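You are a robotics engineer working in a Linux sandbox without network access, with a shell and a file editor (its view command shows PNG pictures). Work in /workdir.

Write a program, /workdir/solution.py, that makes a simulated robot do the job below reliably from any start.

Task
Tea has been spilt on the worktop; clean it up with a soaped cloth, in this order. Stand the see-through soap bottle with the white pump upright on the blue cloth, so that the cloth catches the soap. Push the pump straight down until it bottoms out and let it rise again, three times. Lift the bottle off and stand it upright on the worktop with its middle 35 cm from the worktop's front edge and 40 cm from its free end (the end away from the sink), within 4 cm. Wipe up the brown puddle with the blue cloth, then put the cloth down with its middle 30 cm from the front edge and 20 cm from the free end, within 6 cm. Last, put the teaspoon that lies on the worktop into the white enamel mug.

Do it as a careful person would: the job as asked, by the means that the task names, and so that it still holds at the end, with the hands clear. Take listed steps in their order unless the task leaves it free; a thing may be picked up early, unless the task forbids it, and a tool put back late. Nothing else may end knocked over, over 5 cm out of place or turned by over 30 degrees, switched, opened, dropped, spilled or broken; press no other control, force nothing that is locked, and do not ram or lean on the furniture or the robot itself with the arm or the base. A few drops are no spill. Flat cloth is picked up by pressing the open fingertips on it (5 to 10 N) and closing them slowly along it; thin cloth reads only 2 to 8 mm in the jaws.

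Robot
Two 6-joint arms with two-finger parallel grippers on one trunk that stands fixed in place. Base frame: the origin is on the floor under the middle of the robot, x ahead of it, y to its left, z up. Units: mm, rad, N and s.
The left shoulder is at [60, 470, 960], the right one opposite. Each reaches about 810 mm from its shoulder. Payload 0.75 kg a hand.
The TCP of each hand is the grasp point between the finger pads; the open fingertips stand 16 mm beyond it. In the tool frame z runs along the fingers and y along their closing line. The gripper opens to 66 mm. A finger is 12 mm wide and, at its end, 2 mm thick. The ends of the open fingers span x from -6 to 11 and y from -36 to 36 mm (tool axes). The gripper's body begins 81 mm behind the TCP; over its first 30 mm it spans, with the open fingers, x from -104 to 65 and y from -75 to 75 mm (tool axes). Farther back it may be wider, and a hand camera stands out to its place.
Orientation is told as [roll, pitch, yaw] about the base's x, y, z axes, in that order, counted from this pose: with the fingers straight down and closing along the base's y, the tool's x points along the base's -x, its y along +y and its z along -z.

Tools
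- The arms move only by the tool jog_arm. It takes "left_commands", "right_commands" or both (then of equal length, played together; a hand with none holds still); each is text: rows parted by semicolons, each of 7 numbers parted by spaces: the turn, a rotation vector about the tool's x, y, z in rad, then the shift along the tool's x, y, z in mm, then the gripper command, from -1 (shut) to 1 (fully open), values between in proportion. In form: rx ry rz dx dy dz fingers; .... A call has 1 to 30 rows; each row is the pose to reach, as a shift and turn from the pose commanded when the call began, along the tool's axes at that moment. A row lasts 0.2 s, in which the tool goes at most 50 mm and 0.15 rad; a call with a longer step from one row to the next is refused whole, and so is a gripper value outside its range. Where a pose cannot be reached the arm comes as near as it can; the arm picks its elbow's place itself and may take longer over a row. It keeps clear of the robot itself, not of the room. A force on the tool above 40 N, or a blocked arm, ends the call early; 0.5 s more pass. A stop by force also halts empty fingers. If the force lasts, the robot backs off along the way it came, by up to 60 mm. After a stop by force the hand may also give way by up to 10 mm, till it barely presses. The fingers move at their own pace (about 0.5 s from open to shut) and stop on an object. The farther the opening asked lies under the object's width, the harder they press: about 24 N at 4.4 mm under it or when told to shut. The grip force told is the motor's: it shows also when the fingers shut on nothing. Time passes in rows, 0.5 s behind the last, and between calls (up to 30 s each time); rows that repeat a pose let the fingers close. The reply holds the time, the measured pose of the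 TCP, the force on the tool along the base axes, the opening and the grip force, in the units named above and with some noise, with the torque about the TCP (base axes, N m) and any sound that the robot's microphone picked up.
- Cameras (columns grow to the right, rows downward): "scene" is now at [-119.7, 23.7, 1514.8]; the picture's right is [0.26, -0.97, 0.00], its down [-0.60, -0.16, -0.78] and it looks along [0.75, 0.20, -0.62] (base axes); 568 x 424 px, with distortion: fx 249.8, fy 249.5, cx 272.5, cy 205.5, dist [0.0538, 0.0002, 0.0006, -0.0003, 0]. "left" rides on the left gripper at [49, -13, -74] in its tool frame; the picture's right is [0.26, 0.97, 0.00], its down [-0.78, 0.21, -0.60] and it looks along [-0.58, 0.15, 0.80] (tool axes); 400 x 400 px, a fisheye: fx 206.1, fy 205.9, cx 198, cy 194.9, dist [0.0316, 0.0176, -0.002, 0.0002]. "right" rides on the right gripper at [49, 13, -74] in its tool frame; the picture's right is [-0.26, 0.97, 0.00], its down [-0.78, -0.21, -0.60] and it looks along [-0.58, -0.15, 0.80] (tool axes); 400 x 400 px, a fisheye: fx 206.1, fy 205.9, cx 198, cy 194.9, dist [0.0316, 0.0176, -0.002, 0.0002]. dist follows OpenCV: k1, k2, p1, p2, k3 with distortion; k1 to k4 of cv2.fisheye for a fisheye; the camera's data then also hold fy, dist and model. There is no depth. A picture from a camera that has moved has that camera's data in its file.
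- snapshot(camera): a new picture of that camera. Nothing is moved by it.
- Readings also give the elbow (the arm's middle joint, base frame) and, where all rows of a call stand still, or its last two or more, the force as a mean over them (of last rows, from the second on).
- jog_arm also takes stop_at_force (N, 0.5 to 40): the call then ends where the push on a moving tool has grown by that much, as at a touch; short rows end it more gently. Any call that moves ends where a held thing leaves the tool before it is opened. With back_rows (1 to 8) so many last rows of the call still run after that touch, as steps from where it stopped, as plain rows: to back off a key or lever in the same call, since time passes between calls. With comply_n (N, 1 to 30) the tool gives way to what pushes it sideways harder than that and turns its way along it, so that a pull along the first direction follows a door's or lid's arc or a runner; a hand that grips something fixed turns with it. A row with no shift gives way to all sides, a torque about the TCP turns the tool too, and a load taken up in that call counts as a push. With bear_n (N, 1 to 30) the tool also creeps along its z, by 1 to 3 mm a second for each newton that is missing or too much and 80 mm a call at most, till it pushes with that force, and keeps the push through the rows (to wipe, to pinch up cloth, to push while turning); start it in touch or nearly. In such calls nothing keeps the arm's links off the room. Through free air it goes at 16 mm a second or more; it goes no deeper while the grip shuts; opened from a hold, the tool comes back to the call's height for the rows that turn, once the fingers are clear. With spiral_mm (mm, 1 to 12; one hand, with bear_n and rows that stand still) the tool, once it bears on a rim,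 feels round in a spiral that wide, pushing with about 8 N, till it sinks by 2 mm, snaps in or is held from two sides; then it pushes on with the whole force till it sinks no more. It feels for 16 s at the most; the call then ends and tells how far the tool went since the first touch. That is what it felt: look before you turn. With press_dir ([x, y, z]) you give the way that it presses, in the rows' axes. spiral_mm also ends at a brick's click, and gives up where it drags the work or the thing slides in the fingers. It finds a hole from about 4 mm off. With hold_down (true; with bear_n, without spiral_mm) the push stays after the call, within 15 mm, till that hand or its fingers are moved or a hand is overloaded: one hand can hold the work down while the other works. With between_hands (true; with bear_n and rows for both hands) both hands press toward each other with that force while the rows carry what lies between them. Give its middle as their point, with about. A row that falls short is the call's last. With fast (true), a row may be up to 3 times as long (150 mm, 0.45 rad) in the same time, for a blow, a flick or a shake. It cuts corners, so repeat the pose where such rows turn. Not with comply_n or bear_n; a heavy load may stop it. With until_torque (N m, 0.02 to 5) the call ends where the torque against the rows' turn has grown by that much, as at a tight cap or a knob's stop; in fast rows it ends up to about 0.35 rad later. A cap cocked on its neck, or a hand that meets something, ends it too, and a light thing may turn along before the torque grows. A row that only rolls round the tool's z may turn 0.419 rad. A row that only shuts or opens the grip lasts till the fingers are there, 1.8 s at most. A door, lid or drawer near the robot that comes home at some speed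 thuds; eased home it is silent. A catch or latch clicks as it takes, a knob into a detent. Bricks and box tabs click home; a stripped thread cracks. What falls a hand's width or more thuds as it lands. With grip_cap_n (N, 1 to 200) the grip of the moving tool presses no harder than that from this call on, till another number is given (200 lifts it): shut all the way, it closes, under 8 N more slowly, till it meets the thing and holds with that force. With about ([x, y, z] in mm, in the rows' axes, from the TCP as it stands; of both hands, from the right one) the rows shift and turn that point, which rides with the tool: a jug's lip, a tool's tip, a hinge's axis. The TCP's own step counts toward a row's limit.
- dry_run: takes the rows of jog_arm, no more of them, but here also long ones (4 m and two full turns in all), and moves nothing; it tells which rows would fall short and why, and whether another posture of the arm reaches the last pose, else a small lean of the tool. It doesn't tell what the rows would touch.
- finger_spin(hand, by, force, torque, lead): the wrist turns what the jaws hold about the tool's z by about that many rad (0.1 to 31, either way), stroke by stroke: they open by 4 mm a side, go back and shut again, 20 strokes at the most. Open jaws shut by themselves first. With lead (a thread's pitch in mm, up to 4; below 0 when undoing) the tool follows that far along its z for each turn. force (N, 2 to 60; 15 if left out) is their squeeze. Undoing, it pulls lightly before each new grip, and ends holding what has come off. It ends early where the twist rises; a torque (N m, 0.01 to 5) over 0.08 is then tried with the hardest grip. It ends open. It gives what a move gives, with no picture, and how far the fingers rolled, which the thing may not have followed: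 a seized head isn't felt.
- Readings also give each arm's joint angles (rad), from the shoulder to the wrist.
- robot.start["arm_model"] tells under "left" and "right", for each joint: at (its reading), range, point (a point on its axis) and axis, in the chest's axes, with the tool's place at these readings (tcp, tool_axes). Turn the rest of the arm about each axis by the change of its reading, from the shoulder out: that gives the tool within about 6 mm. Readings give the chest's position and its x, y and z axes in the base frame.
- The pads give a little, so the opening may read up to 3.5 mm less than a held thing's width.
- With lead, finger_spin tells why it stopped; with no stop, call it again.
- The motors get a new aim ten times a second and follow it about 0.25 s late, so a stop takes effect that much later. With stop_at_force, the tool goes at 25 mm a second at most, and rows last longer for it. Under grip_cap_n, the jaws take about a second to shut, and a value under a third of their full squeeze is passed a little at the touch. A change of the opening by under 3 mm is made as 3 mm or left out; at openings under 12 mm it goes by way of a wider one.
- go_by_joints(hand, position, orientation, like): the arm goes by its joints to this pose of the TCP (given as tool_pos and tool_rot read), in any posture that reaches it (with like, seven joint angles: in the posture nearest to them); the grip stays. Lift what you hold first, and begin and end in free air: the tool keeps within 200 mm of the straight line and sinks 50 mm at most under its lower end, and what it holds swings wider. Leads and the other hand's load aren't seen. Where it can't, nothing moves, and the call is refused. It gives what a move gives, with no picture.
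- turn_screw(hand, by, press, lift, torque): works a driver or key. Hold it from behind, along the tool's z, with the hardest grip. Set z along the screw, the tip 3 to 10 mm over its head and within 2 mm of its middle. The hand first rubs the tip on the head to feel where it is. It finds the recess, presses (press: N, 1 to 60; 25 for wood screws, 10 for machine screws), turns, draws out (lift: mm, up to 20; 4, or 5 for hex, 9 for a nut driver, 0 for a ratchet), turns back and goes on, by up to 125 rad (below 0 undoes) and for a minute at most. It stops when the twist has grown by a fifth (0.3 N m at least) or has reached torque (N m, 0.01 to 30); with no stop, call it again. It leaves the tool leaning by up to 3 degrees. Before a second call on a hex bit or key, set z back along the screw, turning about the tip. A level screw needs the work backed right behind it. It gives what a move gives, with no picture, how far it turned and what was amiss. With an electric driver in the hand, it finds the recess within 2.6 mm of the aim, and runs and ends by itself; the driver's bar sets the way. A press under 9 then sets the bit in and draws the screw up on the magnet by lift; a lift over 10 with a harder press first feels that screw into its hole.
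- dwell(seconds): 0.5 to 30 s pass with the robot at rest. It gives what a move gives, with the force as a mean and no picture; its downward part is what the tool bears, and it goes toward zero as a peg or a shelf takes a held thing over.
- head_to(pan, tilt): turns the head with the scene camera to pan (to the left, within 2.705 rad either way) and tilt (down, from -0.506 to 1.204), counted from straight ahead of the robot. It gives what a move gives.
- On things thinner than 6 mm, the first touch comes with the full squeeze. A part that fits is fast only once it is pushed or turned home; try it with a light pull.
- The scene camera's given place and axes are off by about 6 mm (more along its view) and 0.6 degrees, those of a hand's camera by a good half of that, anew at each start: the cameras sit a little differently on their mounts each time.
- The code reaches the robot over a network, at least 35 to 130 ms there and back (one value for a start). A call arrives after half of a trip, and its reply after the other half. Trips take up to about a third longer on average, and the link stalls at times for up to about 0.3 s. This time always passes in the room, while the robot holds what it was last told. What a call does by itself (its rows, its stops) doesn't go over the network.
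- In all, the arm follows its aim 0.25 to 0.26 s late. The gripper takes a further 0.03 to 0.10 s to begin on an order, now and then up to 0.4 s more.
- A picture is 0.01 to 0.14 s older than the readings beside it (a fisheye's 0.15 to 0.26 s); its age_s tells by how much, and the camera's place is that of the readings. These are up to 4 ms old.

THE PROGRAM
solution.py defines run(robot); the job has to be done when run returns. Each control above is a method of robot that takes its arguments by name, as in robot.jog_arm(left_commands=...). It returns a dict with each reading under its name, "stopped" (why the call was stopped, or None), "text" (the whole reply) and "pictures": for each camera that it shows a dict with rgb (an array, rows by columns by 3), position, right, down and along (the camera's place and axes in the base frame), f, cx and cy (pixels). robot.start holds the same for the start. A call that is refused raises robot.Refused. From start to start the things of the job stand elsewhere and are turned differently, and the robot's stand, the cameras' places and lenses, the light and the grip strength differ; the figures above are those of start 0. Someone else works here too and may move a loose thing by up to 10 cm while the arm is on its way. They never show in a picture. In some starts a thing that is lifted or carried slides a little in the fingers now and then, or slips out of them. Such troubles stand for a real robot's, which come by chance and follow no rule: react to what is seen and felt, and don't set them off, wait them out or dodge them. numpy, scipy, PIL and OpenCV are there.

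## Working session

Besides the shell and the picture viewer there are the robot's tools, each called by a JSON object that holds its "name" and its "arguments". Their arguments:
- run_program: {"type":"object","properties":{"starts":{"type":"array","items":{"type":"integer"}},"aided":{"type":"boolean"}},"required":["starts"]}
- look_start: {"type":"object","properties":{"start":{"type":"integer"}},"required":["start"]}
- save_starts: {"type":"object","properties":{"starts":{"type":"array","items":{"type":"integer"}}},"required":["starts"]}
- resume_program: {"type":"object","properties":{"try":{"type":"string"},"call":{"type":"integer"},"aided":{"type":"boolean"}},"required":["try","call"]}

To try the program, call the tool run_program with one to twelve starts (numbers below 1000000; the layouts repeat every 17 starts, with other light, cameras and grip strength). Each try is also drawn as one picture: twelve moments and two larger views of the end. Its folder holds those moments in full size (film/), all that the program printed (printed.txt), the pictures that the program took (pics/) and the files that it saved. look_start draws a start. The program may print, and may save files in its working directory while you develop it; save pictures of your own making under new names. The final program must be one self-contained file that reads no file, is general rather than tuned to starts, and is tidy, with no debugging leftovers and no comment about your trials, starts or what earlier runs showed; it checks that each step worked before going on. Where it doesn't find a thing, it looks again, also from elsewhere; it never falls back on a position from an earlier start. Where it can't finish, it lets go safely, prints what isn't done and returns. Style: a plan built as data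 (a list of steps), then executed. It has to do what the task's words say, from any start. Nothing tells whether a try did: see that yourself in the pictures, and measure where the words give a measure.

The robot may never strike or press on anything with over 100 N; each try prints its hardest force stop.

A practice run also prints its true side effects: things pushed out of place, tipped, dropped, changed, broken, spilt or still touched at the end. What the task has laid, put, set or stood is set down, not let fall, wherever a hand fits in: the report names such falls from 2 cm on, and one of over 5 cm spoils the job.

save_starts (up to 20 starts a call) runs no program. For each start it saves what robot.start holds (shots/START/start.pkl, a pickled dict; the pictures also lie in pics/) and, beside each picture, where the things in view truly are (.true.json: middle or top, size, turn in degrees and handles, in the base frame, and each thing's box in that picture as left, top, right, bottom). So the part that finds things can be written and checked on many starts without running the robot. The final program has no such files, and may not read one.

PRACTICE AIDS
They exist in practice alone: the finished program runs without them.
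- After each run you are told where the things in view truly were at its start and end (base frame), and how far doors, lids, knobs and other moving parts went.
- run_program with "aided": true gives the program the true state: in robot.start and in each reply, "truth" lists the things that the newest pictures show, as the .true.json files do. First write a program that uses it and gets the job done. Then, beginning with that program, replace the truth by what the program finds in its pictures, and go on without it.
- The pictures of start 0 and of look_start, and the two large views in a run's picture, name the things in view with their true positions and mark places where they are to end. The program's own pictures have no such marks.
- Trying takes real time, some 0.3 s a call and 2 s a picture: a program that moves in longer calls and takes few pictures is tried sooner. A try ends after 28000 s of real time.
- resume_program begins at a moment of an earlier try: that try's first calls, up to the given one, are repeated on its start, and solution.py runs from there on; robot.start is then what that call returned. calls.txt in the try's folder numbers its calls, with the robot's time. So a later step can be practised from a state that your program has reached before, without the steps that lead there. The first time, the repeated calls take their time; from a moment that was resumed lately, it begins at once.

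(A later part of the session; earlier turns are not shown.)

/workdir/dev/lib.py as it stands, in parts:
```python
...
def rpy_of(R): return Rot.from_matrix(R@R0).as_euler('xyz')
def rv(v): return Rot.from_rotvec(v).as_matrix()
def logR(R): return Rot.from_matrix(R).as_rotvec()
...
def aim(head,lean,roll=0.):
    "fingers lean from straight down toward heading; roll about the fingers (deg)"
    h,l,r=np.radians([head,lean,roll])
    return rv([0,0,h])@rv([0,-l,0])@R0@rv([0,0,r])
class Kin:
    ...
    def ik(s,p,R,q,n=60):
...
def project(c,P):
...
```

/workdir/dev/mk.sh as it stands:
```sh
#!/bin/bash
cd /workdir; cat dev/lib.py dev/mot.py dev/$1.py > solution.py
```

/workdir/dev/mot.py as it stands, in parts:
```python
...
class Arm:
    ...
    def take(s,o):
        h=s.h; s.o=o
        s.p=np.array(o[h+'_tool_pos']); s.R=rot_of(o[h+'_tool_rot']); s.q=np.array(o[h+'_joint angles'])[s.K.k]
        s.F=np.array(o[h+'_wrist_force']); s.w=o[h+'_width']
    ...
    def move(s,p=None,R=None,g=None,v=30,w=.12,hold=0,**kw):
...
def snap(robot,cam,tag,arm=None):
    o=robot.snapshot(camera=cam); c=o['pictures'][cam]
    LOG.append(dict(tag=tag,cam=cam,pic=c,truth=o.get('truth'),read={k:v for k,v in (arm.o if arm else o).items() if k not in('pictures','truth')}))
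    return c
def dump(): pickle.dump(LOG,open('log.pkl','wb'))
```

```bash
cd /workdir; ls -R runs/002_start0 | head -60; cat runs/002_start0/printed.txt | cut -c1-260 | head -70; head -5 runs/002_start0/calls.txt | cut -c1-200
```

```text
runs/002_start0:
calls.txt
film
film.png
log.pkl
pics
printed.txt
solution.py

runs/002_start0/film:
00_0s.png
01_1s.png
02_1s.png
03_6s.png
04_6s.png
05_10s.png
06_10s.png
07_16s.png
08_18s.png
09_21s.png
10_21s.png
11_22s.png

runs/002_start0/pics:
000_left.json
000_left.png
000_right.json
000_right.png
000_scene.json
000_scene.png
002_scene.json
002_scene.png
005_left.json
005_left.png
008_left.json
008_left.png
009_scene.json
009_scene.png
012_left.json
012_left.png
014_left.json
014_left.png
015_scene.json
015_scene.png
019_left.json
019_left.png
021_left.json
021_left.png
022_scene.json
022_scene.png
025_left.json
025_left.png
027_left.json
027_left.png
028_scene.json
028_scene.png
030_left.json
030_left.png
t: 1.1
left_tool_pos: [300.4, 470.3, 1157.9]
left_tool_rot: [0.0, 0.007, -0.002]
left_wrist_force: [-0.7, 0.9, -2.2]
left_wrist_torque: [-0.12, -0.25, -0.08]
left_width: 65.9
left_grip_force: 0.0
left_joint angles: [-0.002, -0.335, 0.0, 1.585, 0.0, 1.901, -0.003]
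left_elbow: [17.0, 470.0, 1263.0]
right_tool_pos: [300.5, -470.2, 1158.6]
right_tool_rot: [-0.002, 0.005, -0.004]
right_wrist_force: [-1.7, 1.2, -2.4]
right_wrist_torque: [-0.08, -0.32, -0.07]
right_width: 65.9
right_grip_force: 0.0
right_joint angles: [0.0, -0.337, 0.0, 1.583, -0.002, 1.901, 0.002]
right_elbow: [17.0, -470.0, 1263.0]
chest position: [0.1, 0.0, 960.1]
chest axes: [[1.0, 0.0, 0.0], [0.0, 1.0, 0.0], [0.0, 0.0, 1.0]]
head pan, tilt: [0.15, 0.78]
['stopped', 'text', 't', 'left_tool_pos', 'left_tool_rot', 'left_wrist_force', 'left_wrist_torque', 'left_width', 'left_grip_force', 'left_joint angles', 'left_elbow', 'right_tool_pos', 'right_tool_rot', 'right_wrist_force', 'right_wrist_torque', 'right_width'
left t 3.2 cmd [ 330.  330. 1160.] err [ 2.6  2.2 -3.2] rot [0.658 0.77  0.335] q [ 0.407 -0.461  1.773  0.098  1.332 -0.197] F [10.4 -3.   9.9] w 65.9 0.3 None []
t: 3.2
left_tool_pos: [332.6, 332.2, 1156.8]
left_tool_rot: [0.002, -0.506, -0.606]
left_wrist_force: [10.4, -3.0, 9.9]
left_wrist_torque: [0.24, 0.21, -0.02]
left_width: 65.9
left_grip_force: 0.3
left_joint angles: [0.407, -0.461, 0.0, 1.773, 0.098, 1.332, -0.197]
left_elbow: [-13.0, 501.9, 1255.1]
right_tool_pos: [300.4, -470.3, 1158.7]
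right_tool_rot: [-0.002, 0.005, -0.004]
right_wrist_force: [-0.3, 1.4, -1.7]
right_wrist_torque: [-0.08, -0.24, -0.03]
right_width: 65.9
right_grip_force: 0.0
right_joint angles: [0.0, -0.337, 0.0, 1.583, -0.002, 1.901, 0.002]
right_elbow: [17.0, -470.0, 1263.0]
left joints allow a turn about the tool's z of: [2.793, -3.142]
chest position: [0.1, 0.0, 960.1]
chest axes: [[1.0, 0.0, 0.0], [0.0, 1.0, 0.0], [0.0, 0.0, 1.0]]
head pan, tilt: [0.15, 0.78]
left t 5.4 cmd [ 376.139  104.968 1131.   ] err [-2.039  3.432 -3.6  ] rot [1.042 0.476 0.154] q [ 0.859 -0.162  1.85  -0.019  0.426  0.016] F [-7.6 10.5 -5.4] w 65.9 0.0 None []
left t 6.4 cmd [ 410.229   65.752 1101.   ] err [-4.029  3.148 -4.5  ] rot [ 1.062  0.451 -0.141] q [ 0.86   0.017  1.752 -0.019  0.346  0.014] F [-8.  10.6 -3.7] w 65.9 0.2 None []
left t 7.4 cmd [ 376.139  104.968 1131.   ] err [  3.561  -3.468 -11.   ] rot [1.236 0.602 0.088] q [ 0.86  -0.129  1.838 -0.021  0.41   0.016] F [10.3 -9.4  1.6] w 65.9 0.1 None []
left t 8.7 cmd [ 367.618  114.769 1099.646] err [  2.282  -2.669 -10.946] rot [ 1.708  0.908 -0.16 ] q [ 0.859 -0.173  2.152  0.017 -0.113 -0.024] F [  9.5 -12.2   0.2] w 65.9 0.1 None []
left t 9.7 cmd [ 405.641   71.03  1084.117] err [-3.541  2.67  -5.117] rot [ 1.061  0.25  -0.341] q [ 0.859 -0.002  2.005  0.005 -0.152 -0.014] F [-8.7  9.2 -1.6] w 65.9 0.0 None []
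left t 10.8 cmd [ 367.618  114.769 1099.646] err [  3.382  -4.469 -10.246] rot [ 1.289  0.334 -0.18 ] q [ 0.859 -0.168  2.15   0.016 -0.129 -0.026] F [10.1 -9.9 -0.5] w 65.9 0.0 None []
left t 16.3 cmd [ 376.139  104.968 1131.   ] err [-0.439  2.632 -3.6  ] rot [-1.857  2.898  0.615] q [ 0.84  -0.161  1.855 -3.056 -0.408  0.145] F [-8.8  9.3 -6.2] w 65.9 0.0 None []
left t 17.5 cmd [ 410.229   65.752 1101.   ] err [-0.929  4.348 -4.7  ] rot [-1.348  3.101  0.747] q [ 0.841  0.021  1.751 -3.056 -0.34   0.141] F [-8.8  9.2 -3.1] w 65.9 0.0 None []
left t 18.8 cmd [ 376.139  104.968 1131.   ] err [  4.461  -3.368 -11.   ] rot [-1.107  3.308  0.603] q [ 0.841 -0.129  1.838 -3.056 -0.408  0.141] F [  8.7 -11.2   3.1] w 65.9 0.2 None []
left t 19.9 cmd [ 367.618  114.769 1099.646] err [  1.682  -2.469 -11.346] rot [-0.66   3.381  1.183] q [ 0.864 -0.175  2.155 -3.039  0.12   0.129] F [  9.4 -12.2   1. ] w 65.9 0.0 None []
left t 21.0 cmd [ 405.641   71.03  1084.117] err [-4.741  3.17  -4.017] rot [-1.37   2.806  0.984] q [ 0.864 -0.005  2.009 -3.065  0.159  0.155] F [-8.4  9.7 -0.6] w 65.9 0.0 None []
left t 22.0 cmd [ 367.618  114.769 1099.646] err [ 2.782 -3.869 -9.446] rot [-1.167  2.946  1.072] q [ 0.864 -0.169  2.154 -3.049  0.134  0.14 ] F [  8.9 -10.2  -1.2] w 65.9 0.0 None []
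taken ['stopped', 'text', 'taken', 'truth', 'pictures']
{'stopped': None, 'text': 'left hand would fall short: row 1 (row 1: joint 4 at its end (1 is at the shoulder); short by 80.0 mm and 0.017 rad; no clear posture reaches the last pose from here)', 'left hand would fall short': 'row 1 (row 1: joint 4 at its end 
1 1.1 s head_to
2 1.2 s snapshot
3 3.2 s jog_arm
4 5.4 s jog_arm
5 5.4 s snapshot
```

```bash
cd /workdir; cat > dev/mont.py <<'E'
import sys
from PIL import Image, ImageDraw
# usage: mont.py out cols scale[:crop] files...
out,cols,sc=sys.argv[1],int(sys.argv[2]),sys.argv[3]
crop=None
if ':' in sc: sc,c=sc.split(':'); crop=tuple(map(int,c.split(',')))
sc=float(sc); ims=[]
for f in sys.argv[4:]:
    im=Image.open(f).convert('RGB')
    if crop: im=im.crop(crop)
    im=im.resize((int(im.width*sc),int(im.height*sc)),Image.BICUBIC)
    ImageDraw.Draw(im).text((3,3),f.split('/')[-1],fill=(255,255,0)); ims.append(im)
w=max(i.width for i in ims); h=max(i.height for i in ims)
W=Image.new('RGB',(w*cols,h*-(-len(ims)//cols)))
for j,im in enumerate(ims): W.paste(im,((j%cols)*w,(j//cols)*h))
W.save(out)
E
cd runs/002_start0/pics; python3 /workdir/dev/mont.py /workdir/dev/z.png 4 1 005_left.png 008_left.png 012_left.png 014_left.png 019_left.png 021_left.png 025_left.png 027_left.png;  python3 /workdir/dev/mont.py /workdir/dev/z2.png 2 2.5:100,60,400,280 009_scene.png 015_scene.png 022_scene.png 028_scene.png
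```

```text
(no output)
```

View /workdir/dev/z.png

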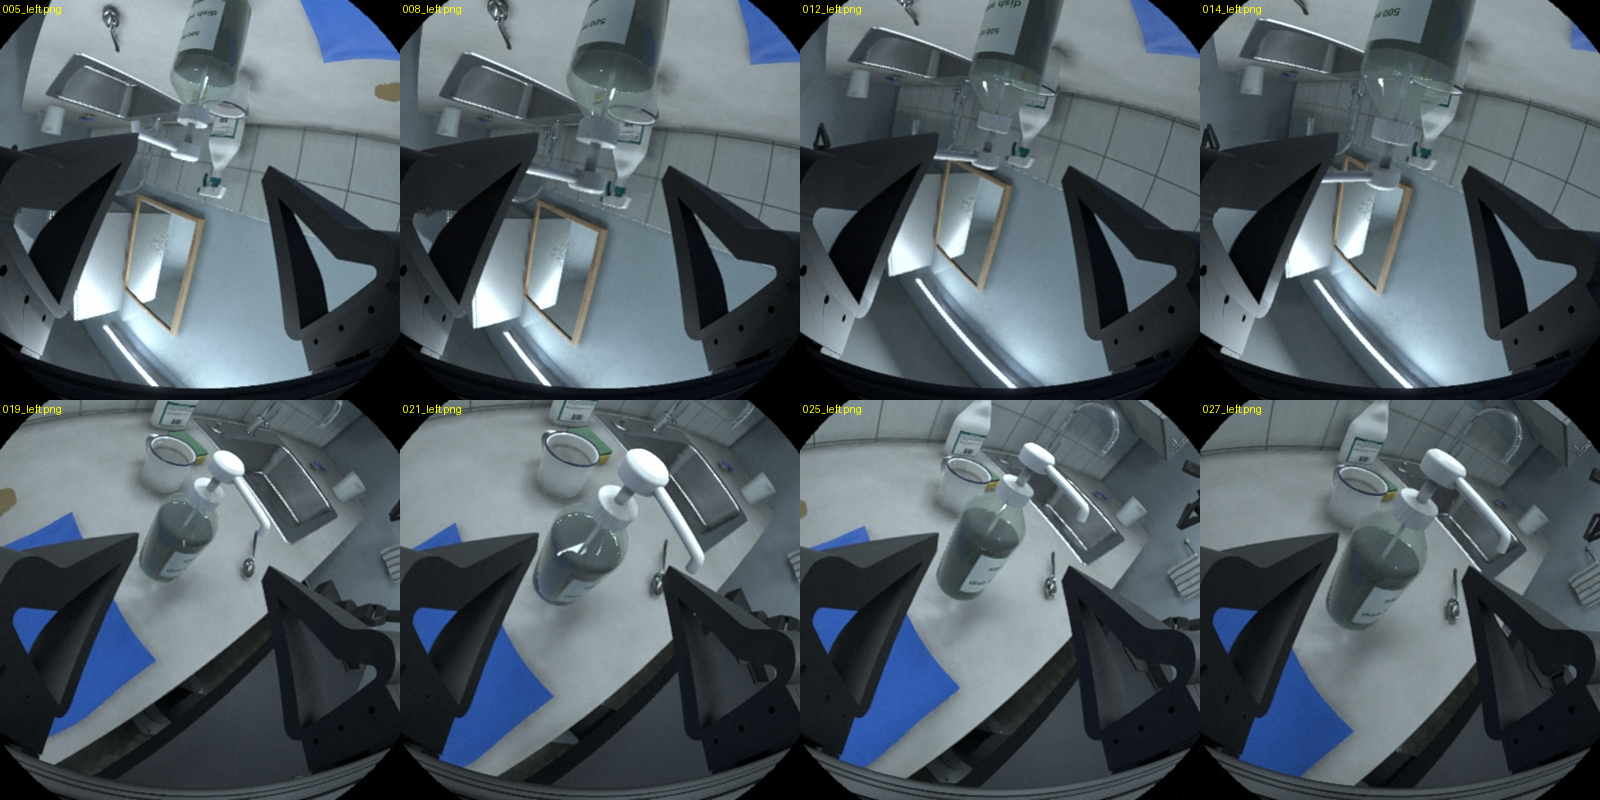

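View /workdir/dev/z2.png

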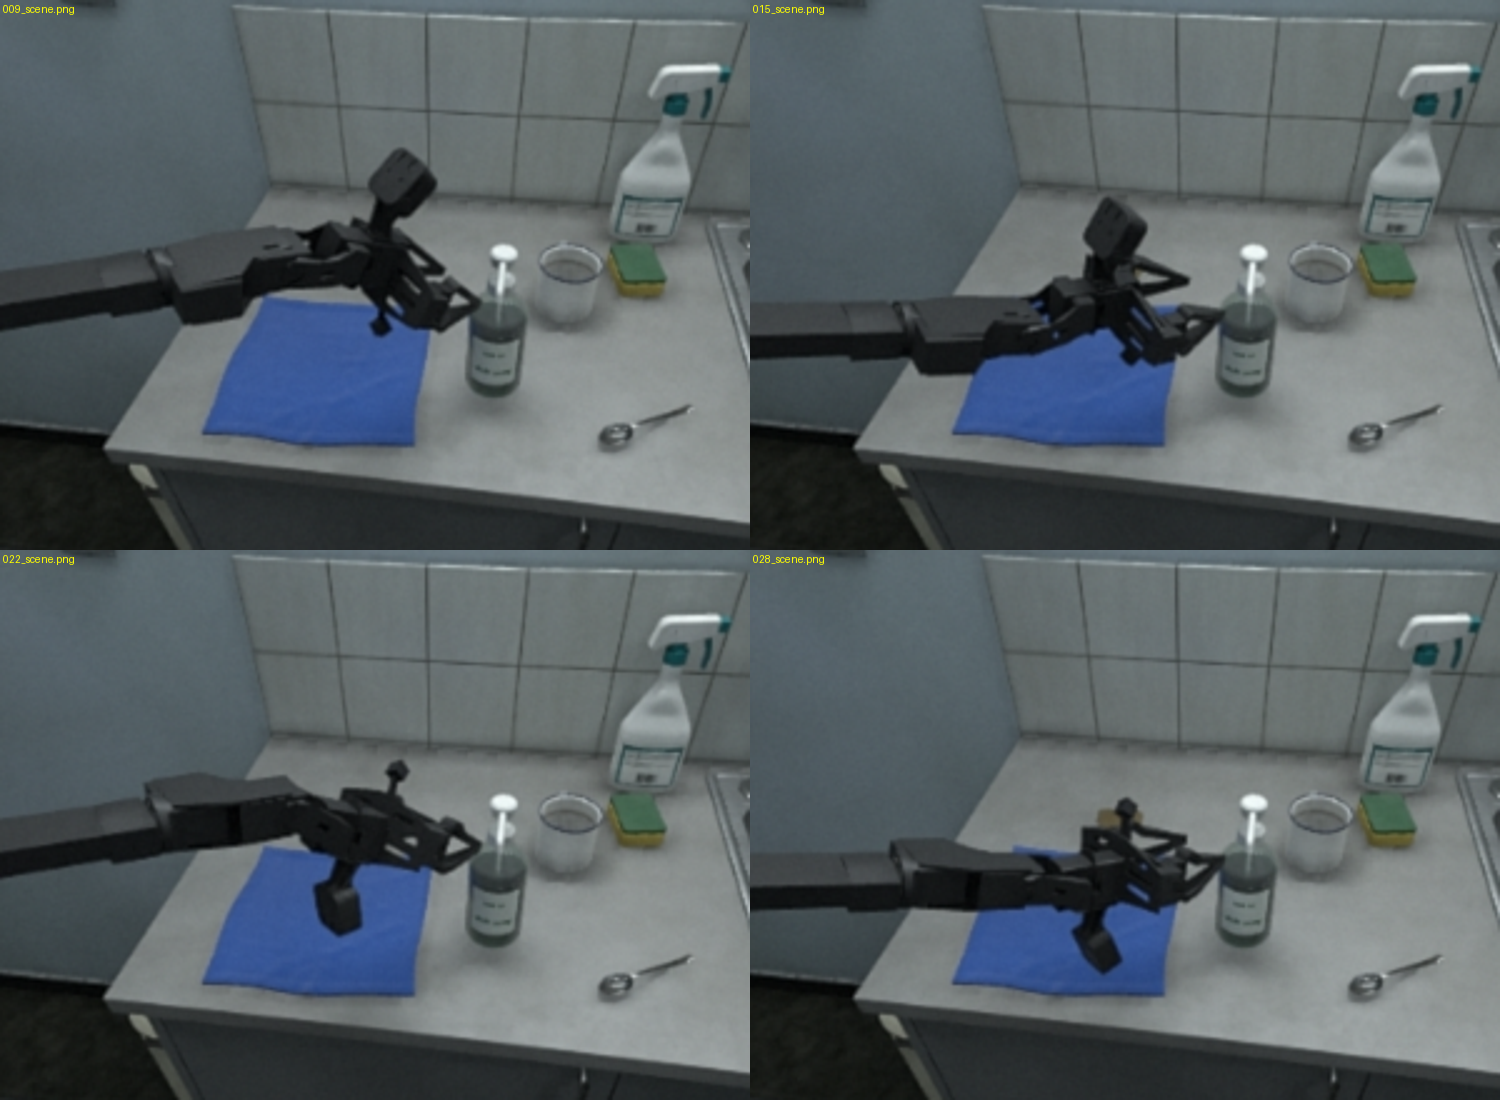

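```bash
cd /workdir/dev; cat > t2.py <<'E'
from lib import *
import itertools
np.set_printoptions(precision=1,suppress=True,linewidth=150)
L=pickle.load(open('../runs/002_start0/log.pkl','rb'))
for e in L:
    c=e['pic']
    print(e['tag'],e['cam'],c['age_s'])
    for t in e['truth']:
        if 'box' in t and 'size' in t and 'centre' in t:
            s=np.array(t['size'])/2; Rz=rv([0,0,np.radians(t['yaw'])])
            P=np.array([Rz@(s*k) for k in itertools.product((-1,1),repeat=3)])+t['centre']
            u=project(c,P); print('   ',t['name'],t['box'],np.r_[u.min(0),u.max(0)])
E
python3 t2.py | head -60; cd ../runs/002_start0/pics; python3 /workdir/dev/mont.py /workdir/dev/z.png 2 4:110,30,330,250 021_left.png 027_left.png;
```

```text
s0 scene 0.042
far60_0 left 0.198
near60_0 left 0.206
near60_0 scene 0.028
far75_0 left 0.187
near75_0 left 0.185
near75_0 scene 0.027
far60_170 left 0.21
near60_170 left 0.184
near60_170 scene 0.04
far75_170 left 0.212
near75_170 left 0.197
near75_170 scene 0.029
```

View /workdir/dev/z.png

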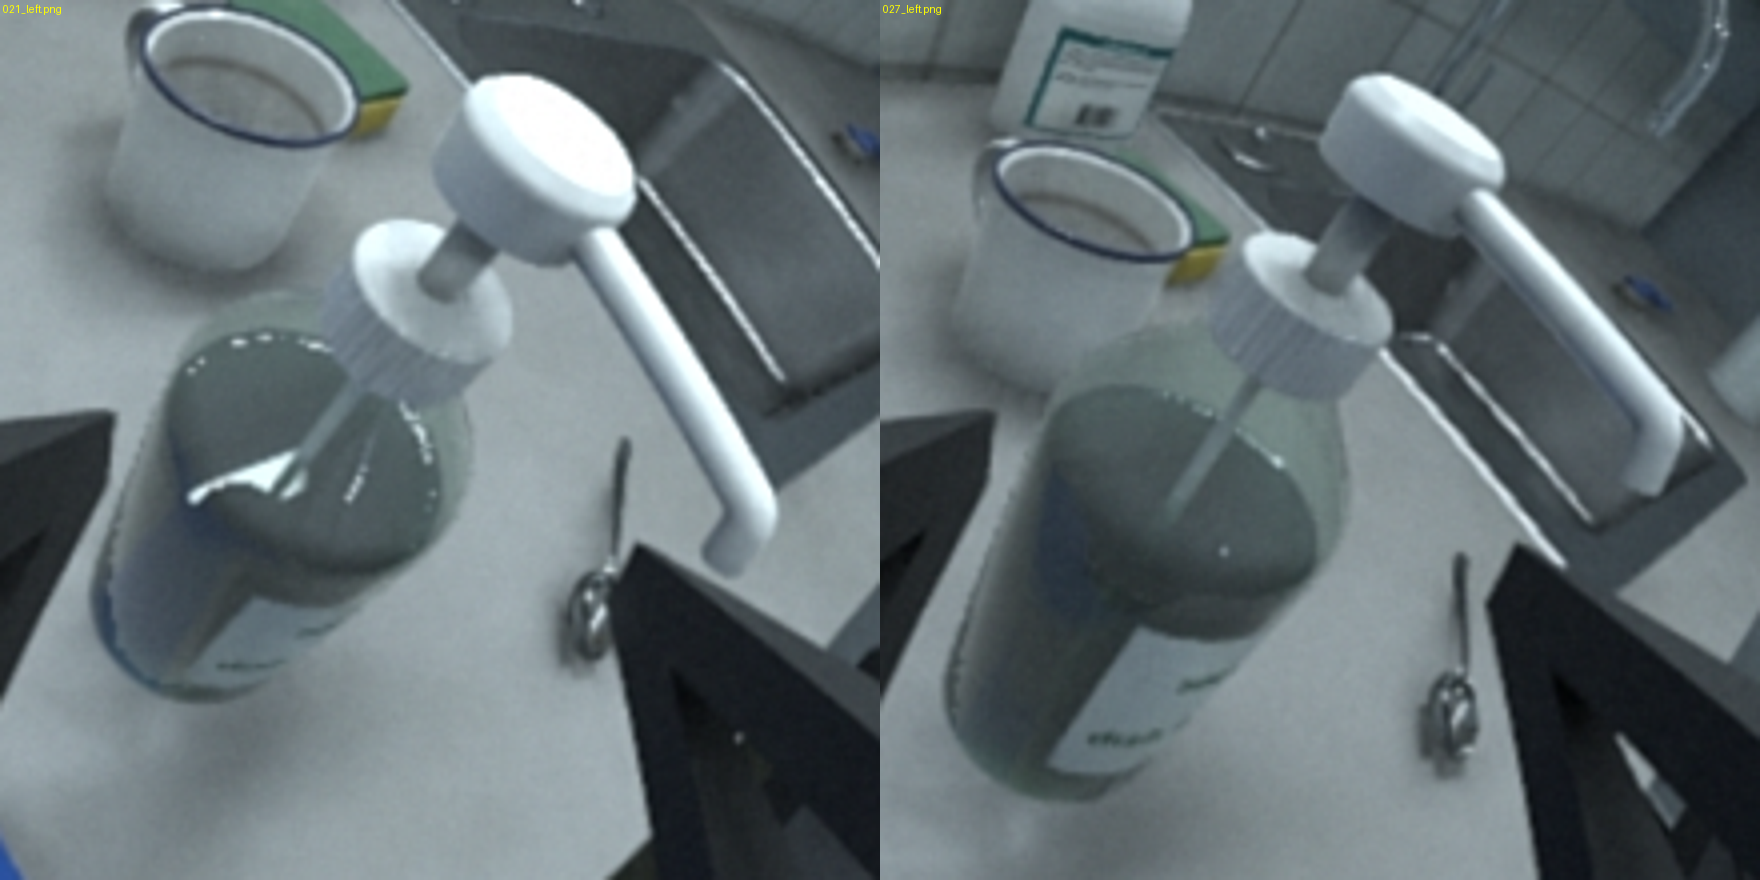

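```bash
cd /workdir/dev; cat > vis.py <<'E'
from lib import *
from PIL import Image
def circle(c,r,n=48):
    a=np.linspace(0,2*np.pi,n); return np.array(c,float)+r*np.c_[np.cos(a),np.sin(a),0*a]
def seg(a,b,n=30): return np.linspace(np.array(a,float),np.array(b,float),n)
class Canvas:
    def __init__(s,c,k=2,crop=None,gain=1.):
        s.c=c; s.k=k; s.crop=crop
        s.im=cv2.resize(np.clip(c['rgb']*gain,0,255).astype(np.uint8),None,fx=k,fy=k,interpolation=cv2.INTER_CUBIC)
    def px(s,uv): return ((np.asarray(uv)+.5)*s.k-.5)
    def line(s,P,col=(255,0,0),c=None):
        uv=s.px(project(c or s.c,P)); cv2.polylines(s.im,[np.round(uv*16).astype(np.int32)],False,col,1,cv2.LINE_AA,4)
    def dots(s,uv,col=(255,0,0),r=1):
        for u in s.px(np.reshape(uv,(-1,2))):
            if np.all(np.abs(u)<1e4): cv2.circle(s.im,tuple(np.round(u*16).astype(int)),int(r*16),col,-1,cv2.LINE_AA,4)
    def text(s,t,y=14,col=(255,255,0)):
        x0,y0=(0,0) if s.crop is None else (int(s.crop[0]*s.k),int(s.crop[1]*s.k))
        cv2.putText(s.im,t,(x0+3,y0+y),0,.45,col,1,cv2.LINE_AA)
    def out(s):
        if s.crop is None: return s.im
        a,b,c,d=[int(v*s.k) for v in s.crop]; return s.im[b:d,a:c]
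def sheet(ims,cols,fn='/workdir/dev/z.png'):
    h=max(i.shape[0] for i in ims); w=max(i.shape[1] for i in ims)
    W=np.zeros((h*-(-len(ims)//cols),w*cols,3),np.uint8)
    for j,i in enumerate(ims): W[(j//cols)*h:(j//cols)*h+i.shape[0],(j%cols)*w:(j%cols)*w+i.shape[1]]=i
    Image.fromarray(W).save(fn)
E
cat > t3.py <<'E'
from vis import *
L=pickle.load(open('../runs/002_start0/log.pkl','rb'))
ims=[]
for e in L:
    if e['tag'] in('far60_0','near60_170','far75_170','near75_170') and e['cam']=='left':
        C=Canvas(e['pic'],2)
        for z,r in((1114,15),(1077,16),(1061,16),(910,36),(1030,36)): C.line(circle([450,20,z],r))
        C.line(circle([631,-70,990],43)); C.line(seg([280,470,910],[280,-600,910],80))
        q=[[589.0, 115.0, 913.0], [575.0, 374.0, 913.0], [312.0, 363.0, 913.0], [327.0, 104.0, 914.0]]
        for i in range(4): C.line(seg(q[i],q[i-1]))
        ims.append(C.out())
sheet(ims,2)
E
python3 t3.py
```

```text
(no output)
```

View /workdir/dev/z.png

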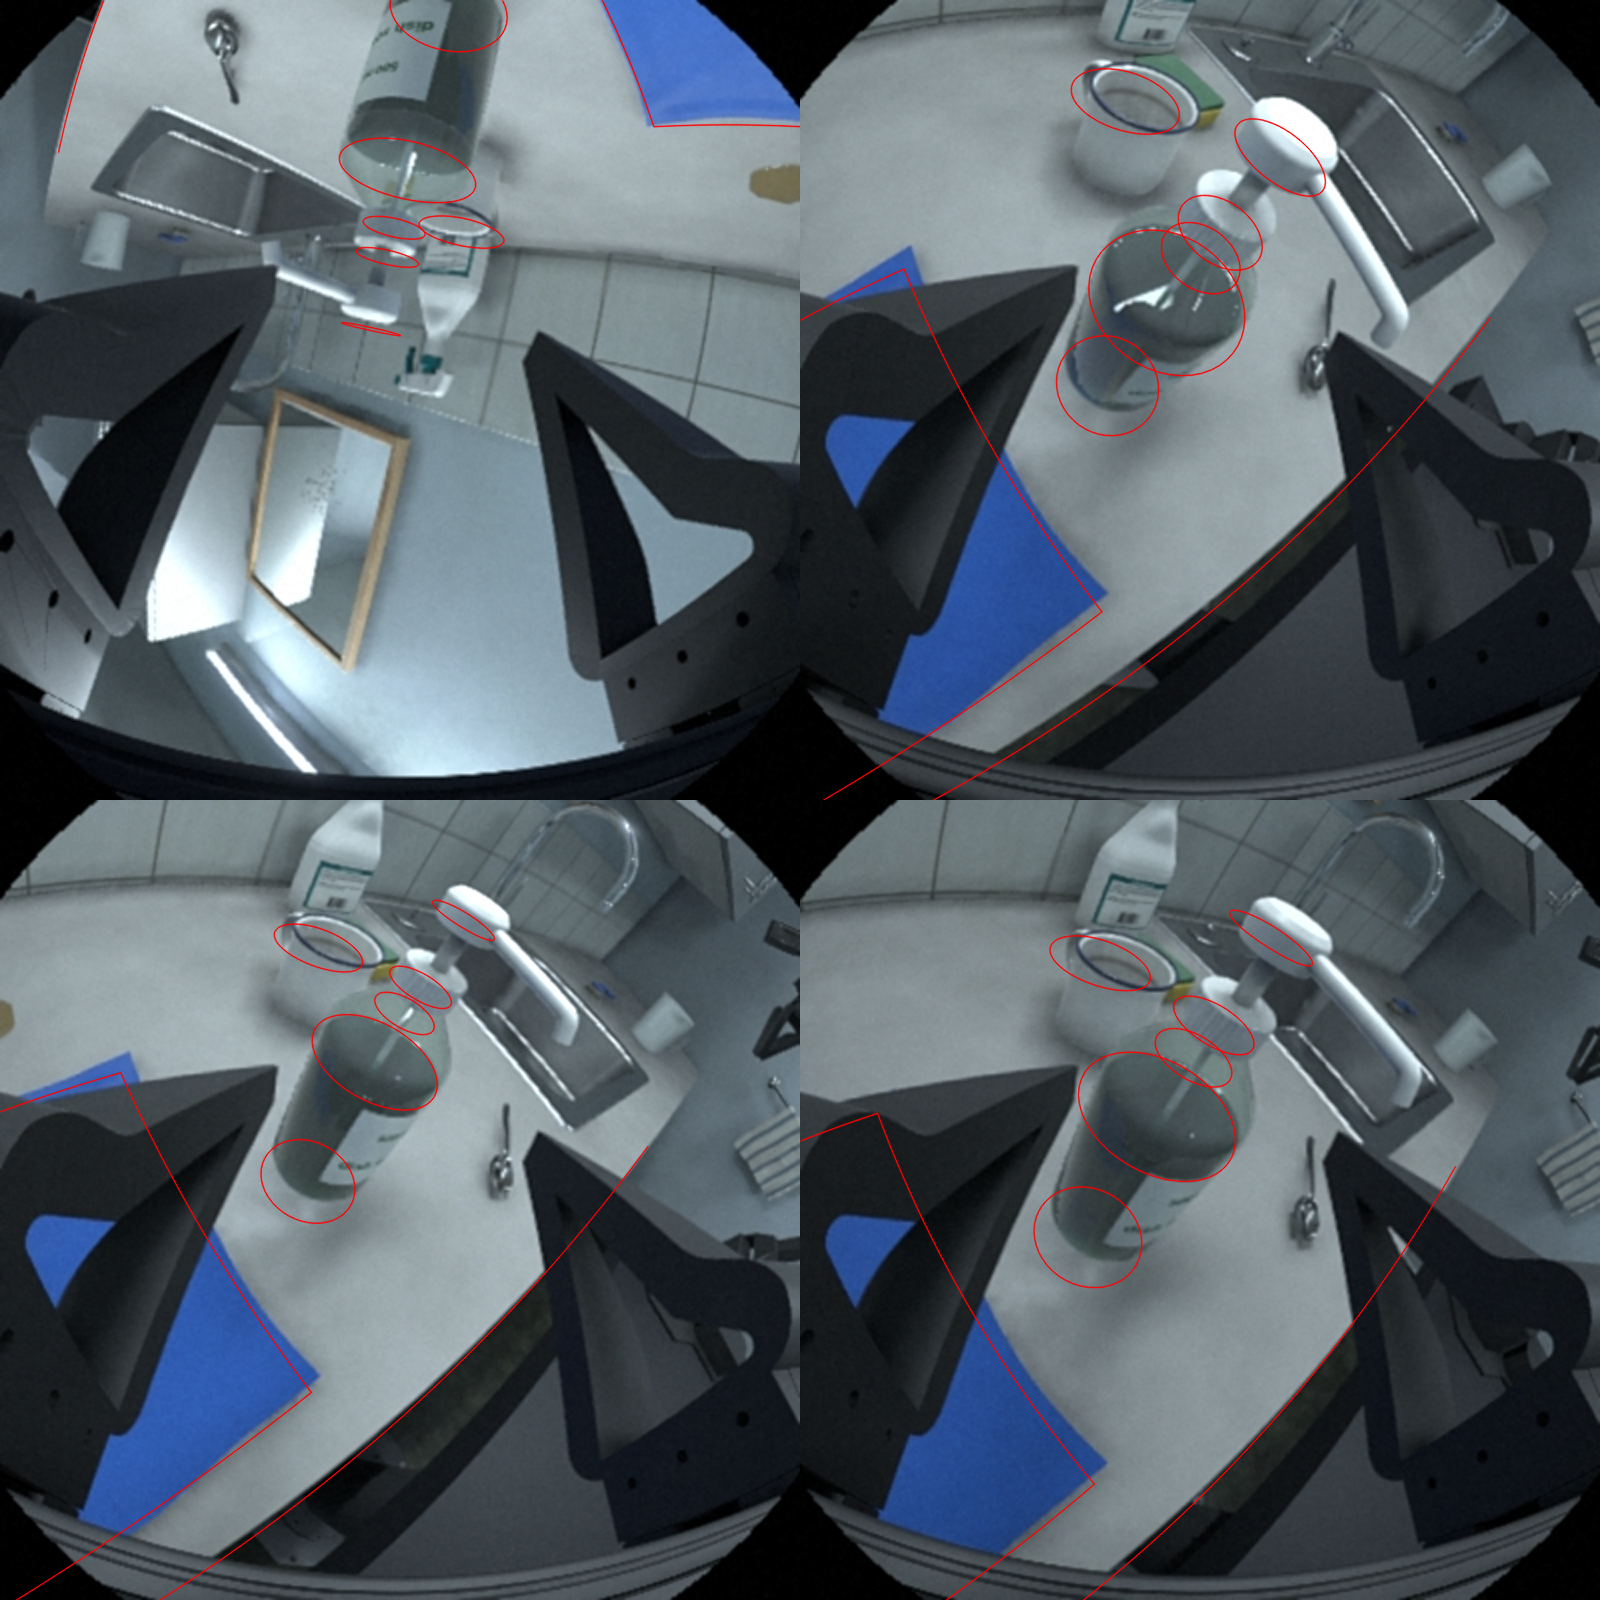

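```bash
cd /workdir; cat >> dev/mot.py <<'E'
def truth(o,name):
    for t in o['truth']:
        if t['name']==name: return t
def radial(arm,p):
    d=np.array(p)-arm.K.pt[1]; return np.degrees(np.arctan2(d[1],d[0]))
def postures(arm,p,R):
    out=[]
    for j4 in (-2.4,-1.2,0,1.2,2.4):
      for j5 in (-.8,.8):
        for j6 in (-2,0,2):
            q0=arm.K.at.copy(); q0[0]=np.radians(radial(arm,p))*arm.K.ax[0][2]; q0[1]=.2; q0[2]=1.5; q0[3:]=j4,j5,j6
            q,e=arm.K.ik(np.array(p,float),R,q0)
            if e<1 and all(np.abs(q-x).max()>.1 for x in out): out.append(q)
    return out
def byj(arm,p,R,q):
    o=arm.r.go_by_joints(hand=arm.h,position=[float(v) for v in p],orientation=[float(v) for v in rpy_of(R)],like=[float(v) for v in np.insert(q,2,0)])
    arm.take(o); arm.cp=np.array(p,float); arm.cR=R
    print('byj t',o['t'],'err',arm.p-arm.cp,np.degrees(logR(arm.R@R.T)),'q',arm.q,'want',q,o['stopped'])
    return o
E
cat > dev/e2.py <<'E'
def run(robot):
    L=Arm(robot,'left'); Rr=Arm(robot,'right')
    o=robot.head_to(pan=0.1,tilt=0.78)
    o=robot.snapshot(camera='scene')
    c=snap(robot,'scene','s0')
    b=np.array(truth(o,'soap pump bottle')['centre']); b[2]=1069
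    R=aim(-75,78,180); p=b-R[:,2]*150+[0,0,30]
    Q=postures(L,p,R); print(np.array(Q))
    q=min(Q,key=lambda q:np.abs(q[3:]).max()+abs(q[3])*.1)
    byj(L,p,R,q)
    for d in (120,70,35):
        L.move(b-R[:,2]*d,R); snap(robot,'left',f'b{d}',L)
    snap(robot,'scene','near',L)
    L.move(b-R[:,2]*150+[0,0,60],R)
    sp=truth(o,'teaspoon'); m=np.array(truth(o,'enamel mug')['centre'])
    a=np.radians(sp['yaw']); u=np.array([np.cos(a),np.sin(a),0]); g=np.array(sp['centre'])-u*40
    # bowl toward tool -x
    R=aim(sp['yaw'],0,0); h=radial(Rr,g)
    R=rv(np.cross([0,0,-1],[np.cos(np.radians(h)),np.sin(np.radians(h)),0])*.2)@R
    p=g+[0,0,130]
    Q=postures(Rr,p,R); print(np.array(Q))
    if Q:
        q=min(Q,key=lambda q:abs(q[3]))
        byj(Rr,p,R,q); snap(robot,'right','sp130',Rr)
        Rr.move(g+[0,0,60]); snap(robot,'right','sp60',Rr)
        Rr.move(g+[0,0,150])
    dump()
E
dev/mk.sh e2
```

```text
(no output)
```

{"name": "run_program", "arguments": {"starts": [0,2,5,8], "aided": true}}

```text
start 0: the program ran to its end; ended at 13 s after 17 calls; force stops 0; side effects: none; picture: runs/003_start0/film.png
truly, at the start (base frame, mm): soap pump bottle middle [450.0, 20.0, 991.0], turned 90.0 degrees; microfibre cloth middle [446.0, 241.0, 913.0], its own corners [[589.0, 115.0, 913.0], [575.0, 374.0, 913.0], [312.0, 363.0, 913.0], [327.0, 104.0, 914.0]], 100% lying open; soap pump middle [441.0, 20.0, 1104.0], slid to -0.0 (shut 0.0, open 13.0); left sink unit worktop top [588.0, 93.0, 910.0], turned -90.0 degrees; teaspoon middle [398.0, -171.0, 917.0], turned 123.0 degrees; enamel mug middle [631.0, -70.0, 950.0], turned 7.0 degrees
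truly, at the end (base frame, mm): soap pump bottle middle [450.0, 20.0, 991.0], turned 90.0 degrees; microfibre cloth middle [446.0, 241.0, 913.0], its own corners [[589.0, 115.0, 913.0], [575.0, 374.0, 913.0], [312.0, 363.0, 913.0], [327.0, 104.0, 914.0]], 100% lying open; soap pump middle [441.0, 20.0, 1104.0], slid to -0.0 (shut 0.0, open 13.0); left sink unit worktop top [588.0, 93.0, 910.0], turned -90.0 degrees; teaspoon middle [398.0, -171.0, 917.0], turned 123.0 degrees; enamel mug middle [631.0, -70.0, 950.0], turned 7.0 degrees; soap pump collar middle [450.0, 20.0, 997.0], turned 90.0 degrees; sponge middle [698.0, -180.0, 926.0]; glass cleaner middle [820.0, -203.0, 1045.0], turned 90.0 degrees; glass cleaner trigger middle [820.0, -239.0, 1135.0], turned to -0.0 degrees (shut 0.0, open 20.0)
truly, parts that move: soap pump slides from 0 (shut) to 13 (open) mm: -0 at the start, -0 to -0 on the way, -0 at the end; glass cleaner trigger turns from 0 (shut) to 20 (open) degrees: -0 at the start, -0 to -0 on the way, -0 at the end
[[ 0.377 -0.069  1.952 -1.594 -0.903 -1.806]
 [ 0.378 -0.07   1.951  1.547  0.903  1.336]]
byj t 3.9 err [ 0.274  1.477 -1.187] [ 0.575 -0.334 -0.255] q [ 0.374 -0.066  1.948  1.534  0.909  1.337] want [ 0.378 -0.07   1.951  1.547  0.903  1.336] None
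left t 4.9 cmd [ 419.62   133.378 1093.949] err [-0.32   1.522 -1.149] rot [ 0.414  0.085 -0.209] q [0.443 0.03  1.962 1.653 0.846 1.197] F [1.4 1.3 5.2] w 65.9 0.0 None []
left t 5.9 cmd [ 432.279   86.137 1083.554] err [-2.179  3.263 -8.454] rot [ 0.784  0.862 -0.14 ] q [0.539 0.147 1.866 1.707 0.759 1.178] F [-10.5   8.3  -0.7] w 65.9 0.2 None []
left t 6.9 cmd [ 441.139   53.069 1076.277] err [-1.839  4.131 -8.677] rot [ 0.947  0.723 -0.158] q [0.599 0.232 1.772 1.731 0.705 1.176] F [-11.    9.7  -1.6] w 65.9 0.1 None []
left t 8.6 cmd [ 412.026  161.723 1160.187] err [  5.674  -3.223 -13.987] rot [ 0.864  1.51  -0.076] q [ 0.38  -0.063  1.874  1.464  0.906  1.464] F [13.7 -5.8  1.8] w 65.9 0.1 None []
[[ 0.636  0.162  1.421 -0.001  1.358 -1.511]]
byj t 10.6 err [-2.286 -3.153 -5.6  ] [-0.763  0.984 -0.442] q [ 0.634  0.166  1.433 -0.003  1.365 -1.504] want [ 0.636  0.162  1.421 -0.001  1.358 -1.511] None
right t 11.8 cmd [ 419.786 -204.547  977.   ] err [ 0.114 -1.153 -0.7  ] rot [-0.377  0.277  0.008] q [ 0.634  0.195  1.611 -0.003  1.141 -1.513] F [0.9 0.5 6.3] w 65.9 0.0 None []
right t 13.1 cmd [ 419.786 -204.547 1067.   ] err [  1.614  -0.153 -19.3  ] rot [-1.442  1.704 -0.033] q [ 0.634  0.195  1.37  -0.003  1.417 -1.513] F [-1.5 -1.  -8. ] w 65.9 0.1 None []

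start 2: the program ran to its end; ended at 13 s after 17 calls; force stops 0; side effects: none; picture: runs/003_start2/film.png
truly, at the start (base frame, mm): soap pump bottle middle [450.0, 20.0, 991.0], turned 90.0 degrees; microfibre cloth middle [446.0, 241.0, 913.0], its own corners [[589.0, 115.0, 913.0], [575.0, 374.0, 913.0], [312.0, 363.0, 913.0], [327.0, 104.0, 914.0]], 100% lying open; soap pump middle [441.0, 20.0, 1104.0], slid to -0.0 (shut 0.0, open 13.0); left sink unit worktop top [588.0, 93.0, 910.0], turned -90.0 degrees; teaspoon middle [347.0, -149.0, 917.0], turned 4.0 degrees; enamel mug middle [549.0, -175.0, 950.0], turned -106.0 degrees
truly, at the end (base frame, mm): soap pump bottle middle [450.0, 20.0, 991.0], turned 90.0 degrees; microfibre cloth middle [446.0, 241.0, 913.0], its own corners [[589.0, 115.0, 913.0], [575.0, 374.0, 913.0], [312.0, 363.0, 913.0], [327.0, 104.0, 914.0]], 100% lying open; soap pump middle [441.0, 20.0, 1104.0], slid to -0.0 (shut 0.0, open 13.0); left sink unit worktop top [588.0, 93.0, 910.0], turned -90.0 degrees; teaspoon middle [347.0, -149.0, 917.0], turned 4.0 degrees; enamel mug middle [549.0, -175.0, 950.0], turned -106.0 degrees; soap pump collar middle [450.0, 20.0, 997.0], turned 90.0 degrees; sponge middle [698.0, -180.0, 926.0]
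truly, parts that move: soap pump slides from 0 (shut) to 13 (open) mm: -0 at the start, -0 to -0 on the way, -0 at the end
[[ 0.377 -0.07   1.951 -1.595 -0.904 -1.804]
 [ 0.378 -0.07   1.95   1.546  0.903  1.338]]
byj t 3.9 err [ 0.374  0.977 -1.687] [ 0.528 -0.381  0.027] q [ 0.375 -0.068  1.951  1.539  0.904  1.332] want [ 0.378 -0.07   1.95   1.546  0.903  1.338] None
left t 4.8 cmd [ 419.62   133.378 1093.949] err [-0.32   1.722 -1.449] rot [ 0.334 -0.063 -0.107] q [0.442 0.03  1.963 1.658 0.845 1.19 ] F [1.6 1.5 6.2] w 66.0 0.1 None []
left t 5.8 cmd [ 432.279   86.137 1083.554] err [-3.979  2.563 -8.354] rot [ 0.694  0.766 -0.147] q [0.545 0.141 1.873 1.717 0.754 1.168] F [-10.3   8.7  -0.5] w 66.0 0.1 None []
left t 6.9 cmd [ 441.139   53.069 1076.277] err [-3.039  1.431 -8.977] rot [ 0.76   0.547 -0.056] q [0.606 0.232 1.773 1.742 0.698 1.166] F [-10.7   8.7  -0.2] w 66.0 0.2 None []
left t 8.5 cmd [ 412.026  161.723 1160.187] err [  5.374  -3.923 -14.587] rot [0.783 1.387 0.257] q [ 0.384 -0.063  1.878  1.47   0.899  1.459] F [12.2 -7.6  1. ] w 66.0 0.1 None []
[[0.91  0.014 1.611 0.001 1.317 0.84 ]]
byj t 10.5 err [ 0.903 -2.31  -1.4  ] [-0.527  0.304  0.001] q [0.906 0.017 1.611 0.    1.325 0.834] want [0.91  0.014 1.611 0.001 1.317 0.84 ] None
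right t 11.7 cmd [ 307.097 -151.79   977.   ] err [ 0.903 -1.41  -1.8  ] rot [-0.407  0.197  0.016] q [0.906 0.058 1.801 0.    1.093 0.836] F [2.7 1.7 6.4] w 66.0 0.0 None []
right t 12.9 cmd [ 307.097 -151.79  1067.   ] err [ -0.197  -1.71  -20.3  ] rot [-1.97   1.476  0.073] q [0.908 0.037 1.58  0.    1.368 0.836] F [-1.5 -0.4 -8.7] w 66.0 0.2 None []

start 5: the program ran to its end; ended at 13 s after 17 calls; force stops 0; side effects: none; picture: runs/003_start5/film.png
truly, at the start (base frame, mm): soap pump bottle middle [450.0, 20.0, 991.0], turned 90.0 degrees; microfibre cloth middle [446.0, 241.0, 913.0], its own corners [[589.0, 115.0, 913.0], [575.0, 374.0, 913.0], [312.0, 363.0, 913.0], [327.0, 104.0, 914.0]], 100% lying open; soap pump middle [441.0, 20.0, 1104.0], slid to -0.0 (shut 0.0, open 13.0); left sink unit worktop top [588.0, 93.0, 910.0], turned -90.0 degrees; teaspoon middle [320.0, -161.0, 917.0], turned 59.0 degrees; enamel mug middle [559.0, -152.0, 950.0], turned 162.0 degrees
truly, at the end (base frame, mm): soap pump bottle middle [450.0, 20.0, 991.0], turned 90.0 degrees; microfibre cloth middle [446.0, 241.0, 913.0], its own corners [[589.0, 115.0, 913.0], [575.0, 374.0, 913.0], [312.0, 363.0, 913.0], [327.0, 104.0, 914.0]], 100% lying open; soap pump middle [441.0, 20.0, 1104.0], slid to -0.0 (shut 0.0, open 13.0); left sink unit worktop top [588.0, 93.0, 910.0], turned -90.0 degrees; teaspoon middle [320.0, -161.0, 917.0], turned 59.0 degrees; enamel mug middle [559.0, -152.0, 950.0], turned 162.0 degrees; soap pump collar middle [450.0, 20.0, 997.0], turned 90.0 degrees; sponge middle [698.0, -180.0, 926.0]
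truly, parts that move: soap pump slides from 0 (shut) to 13 (open) mm: -0 at the start, -0 to -0 on the way, -0 at the end
[[ 0.378 -0.07   1.952 -1.594 -0.903 -1.805]
 [ 0.378 -0.07   1.951  1.547  0.903  1.337]]
byj t 4.0 err [ 0.274  0.777 -0.687] [ 0.376 -0.776 -0.18 ] q [ 0.375 -0.068  1.95   1.541  0.908  1.325] want [ 0.378 -0.07   1.951  1.547  0.903  1.337] None
left t 5.0 cmd [ 419.62   133.378 1093.949] err [-0.02   0.622 -0.149] rot [ 0.201 -0.009  0.017] q [0.445 0.03  1.96  1.658 0.841 1.196] F [2.9 0.5 6.1] w 66.0 0.0 None []
left t 6.0 cmd [ 432.279   86.137 1083.554] err [-0.279  2.163 -7.554] rot [0.7   0.932 0.099] q [0.541 0.15  1.857 1.709 0.756 1.182] F [-13.1   9.1  -1.6] w 66.0 0.1 None []
left t 7.1 cmd [ 441.139   53.069 1076.277] err [-1.239  2.831 -8.677] rot [0.77  0.9   0.094] q [0.6   0.234 1.768 1.737 0.702 1.176] F [-12.   11.5  -0.6] w 66.0 0.1 None []
left t 8.9 cmd [ 412.026  161.723 1160.187] err [  5.374  -2.023 -14.687] rot [0.797 1.517 0.213] q [ 0.379 -0.066  1.88   1.47   0.906  1.459] F [14.4 -9.   2.4] w 66.0 0.0 None []
[[ 0.854 -0.113  1.757 -0.     1.298 -0.176]]
byj t 10.8 err [-0.098 -1.413  0.6  ] [-0.229  0.163 -0.582] q [ 0.853 -0.112  1.754 -0.002  1.307 -0.168] want [ 0.854 -0.113  1.757 -0.     1.298 -0.176] None
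right t 12.1 cmd [ 299.398 -195.287  977.   ] err [0.102 0.887 2.2  ] rot [-0.258  0.114 -0.307] q [ 0.857 -0.065  1.934 -0.003  1.079 -0.168] F [1.4 0.7 5.8] w 66.0 0.1 None []
right t 13.4 cmd [ 299.398 -195.287 1067.   ] err [  0.702   1.387 -17.5  ] rot [-2.     1.554 -0.246] q [ 0.857 -0.08   1.707 -0.003  1.358 -0.168] F [ 1.3  0.9 -8. ] w 66.0 0.0 None []

start 8: the program ran to its end; ended at 13 s after 17 calls; force stops 0; side effects: none; picture: runs/003_start8/film.png
truly, at the start (base frame, mm): soap pump bottle middle [450.0, -30.0, 991.0], turned 90.0 degrees; microfibre cloth middle [446.0, 191.0, 913.0], its own corners [[589.0, 65.0, 913.0], [575.0, 324.0, 913.0], [312.0, 313.0, 913.0], [327.0, 54.0, 914.0]], 100% lying open; soap pump middle [441.0, -30.0, 1104.0], slid to -0.0 (shut 0.0, open 13.0); left sink unit worktop top [588.0, 43.0, 910.0], turned -90.0 degrees; teaspoon middle [397.0, -262.0, 917.0], turned 77.0 degrees; enamel mug middle [595.0, -111.0, 950.0], turned 162.0 degrees
truly, at the end (base frame, mm): soap pump bottle middle [450.0, -30.0, 991.0], turned 90.0 degrees; microfibre cloth middle [446.0, 191.0, 913.0], its own corners [[589.0, 65.0, 913.0], [575.0, 324.0, 913.0], [312.0, 313.0, 913.0], [327.0, 54.0, 914.0]], 100% lying open; soap pump middle [441.0, -30.0, 1104.0], slid to -0.0 (shut 0.0, open 13.0); left sink unit worktop top [588.0, 43.0, 910.0], turned -90.0 degrees; teaspoon middle [397.0, -262.0, 917.0], turned 77.0 degrees; enamel mug middle [595.0, -111.0, 950.0], turned 162.0 degrees; soap pump collar middle [450.0, -30.0, 997.0], turned 90.0 degrees; sponge middle [698.0, -230.0, 926.0]; glass cleaner middle [820.0, -253.0, 1045.0], turned 90.0 degrees; glass cleaner trigger middle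 [820.0, -289.0, 1135.0], turned to -0.0 degrees (shut 0.0, open 20.0)
truly, parts that move: soap pump slides from 0 (shut) to 13 (open) mm: -0 at the start, -0 to -0 on the way, -0 at the end; glass cleaner trigger turns from 0 (shut) to 20 (open) degrees: -0 at the start, -0 to -0 on the way, -0 at the end
[[ 0.513 -0.002  1.871 -1.565 -0.775 -1.788]
 [ 0.512 -0.001  1.871  1.575  0.775  1.355]]
byj t 3.9 err [ 0.174  0.477 -0.687] [ 0.548 -0.479 -0.269] q [0.511 0.    1.869 1.564 0.777 1.353] want [ 0.512 -0.001  1.871  1.575  0.775  1.355] None
left t 4.9 cmd [ 419.62    83.378 1093.949] err [ 0.18   2.222 -4.049] rot [ 0.694  0.146 -0.153] q [0.564 0.106 1.869 1.691 0.73  1.208] F [-2.6  3.6  2.8] w 66.1 0.0 None []
left t 5.9 cmd [ 432.279   36.137 1083.554] err [-1.579  2.963 -9.454] rot [ 0.83   0.714 -0.156] q [0.648 0.232 1.747 1.733 0.656 1.201] F [-12.6  11.6  -1.6] w 66.1 0.0 None []
left t 6.9 cmd [ 441.139    3.069 1076.277] err [-1.139  3.431 -9.477] rot [ 0.852  0.64  -0.164] q [0.695 0.326 1.634 1.737 0.609 1.218] F [-13.5  12.   -0.9] w 66.1 0.1 None []
left t 8.6 cmd [ 412.026  111.723 1160.187] err [  6.274  -4.923 -16.587] rot [1.015 1.426 0.083] q [0.517 0.012 1.794 1.478 0.771 1.489] F [14.2 -9.9  1.7] w 66.1 0.0 None []
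[[ 0.476 -0.097  1.74  -0.001  1.299 -0.868]]
byj t 10.2 err [ 0.098 -2.125  0.4  ] [-0.029  0.325 -0.694] q [ 0.469 -0.096  1.738  0.     1.306 -0.862] want [ 0.476 -0.097  1.74  -0.001  1.299 -0.868] None
right t 11.4 cmd [ 388.002 -300.975  977.   ] err [-0.702 -0.325  1.1  ] rot [ 0.056  0.189 -0.136] q [ 0.475 -0.058  1.929  0.     1.073 -0.867] F [-0.2  0.   6.4] w 66.1 0.1 None []
right t 12.6 cmd [ 388.002 -300.975 1067.   ] err [  0.798  -0.025 -17.6  ] rot [-1.05   2.069 -0.067] q [ 0.475 -0.07   1.696  0.     1.356 -0.869] F [ 1.9  0.5 -8.2] w 66.1 0.0 None []
```

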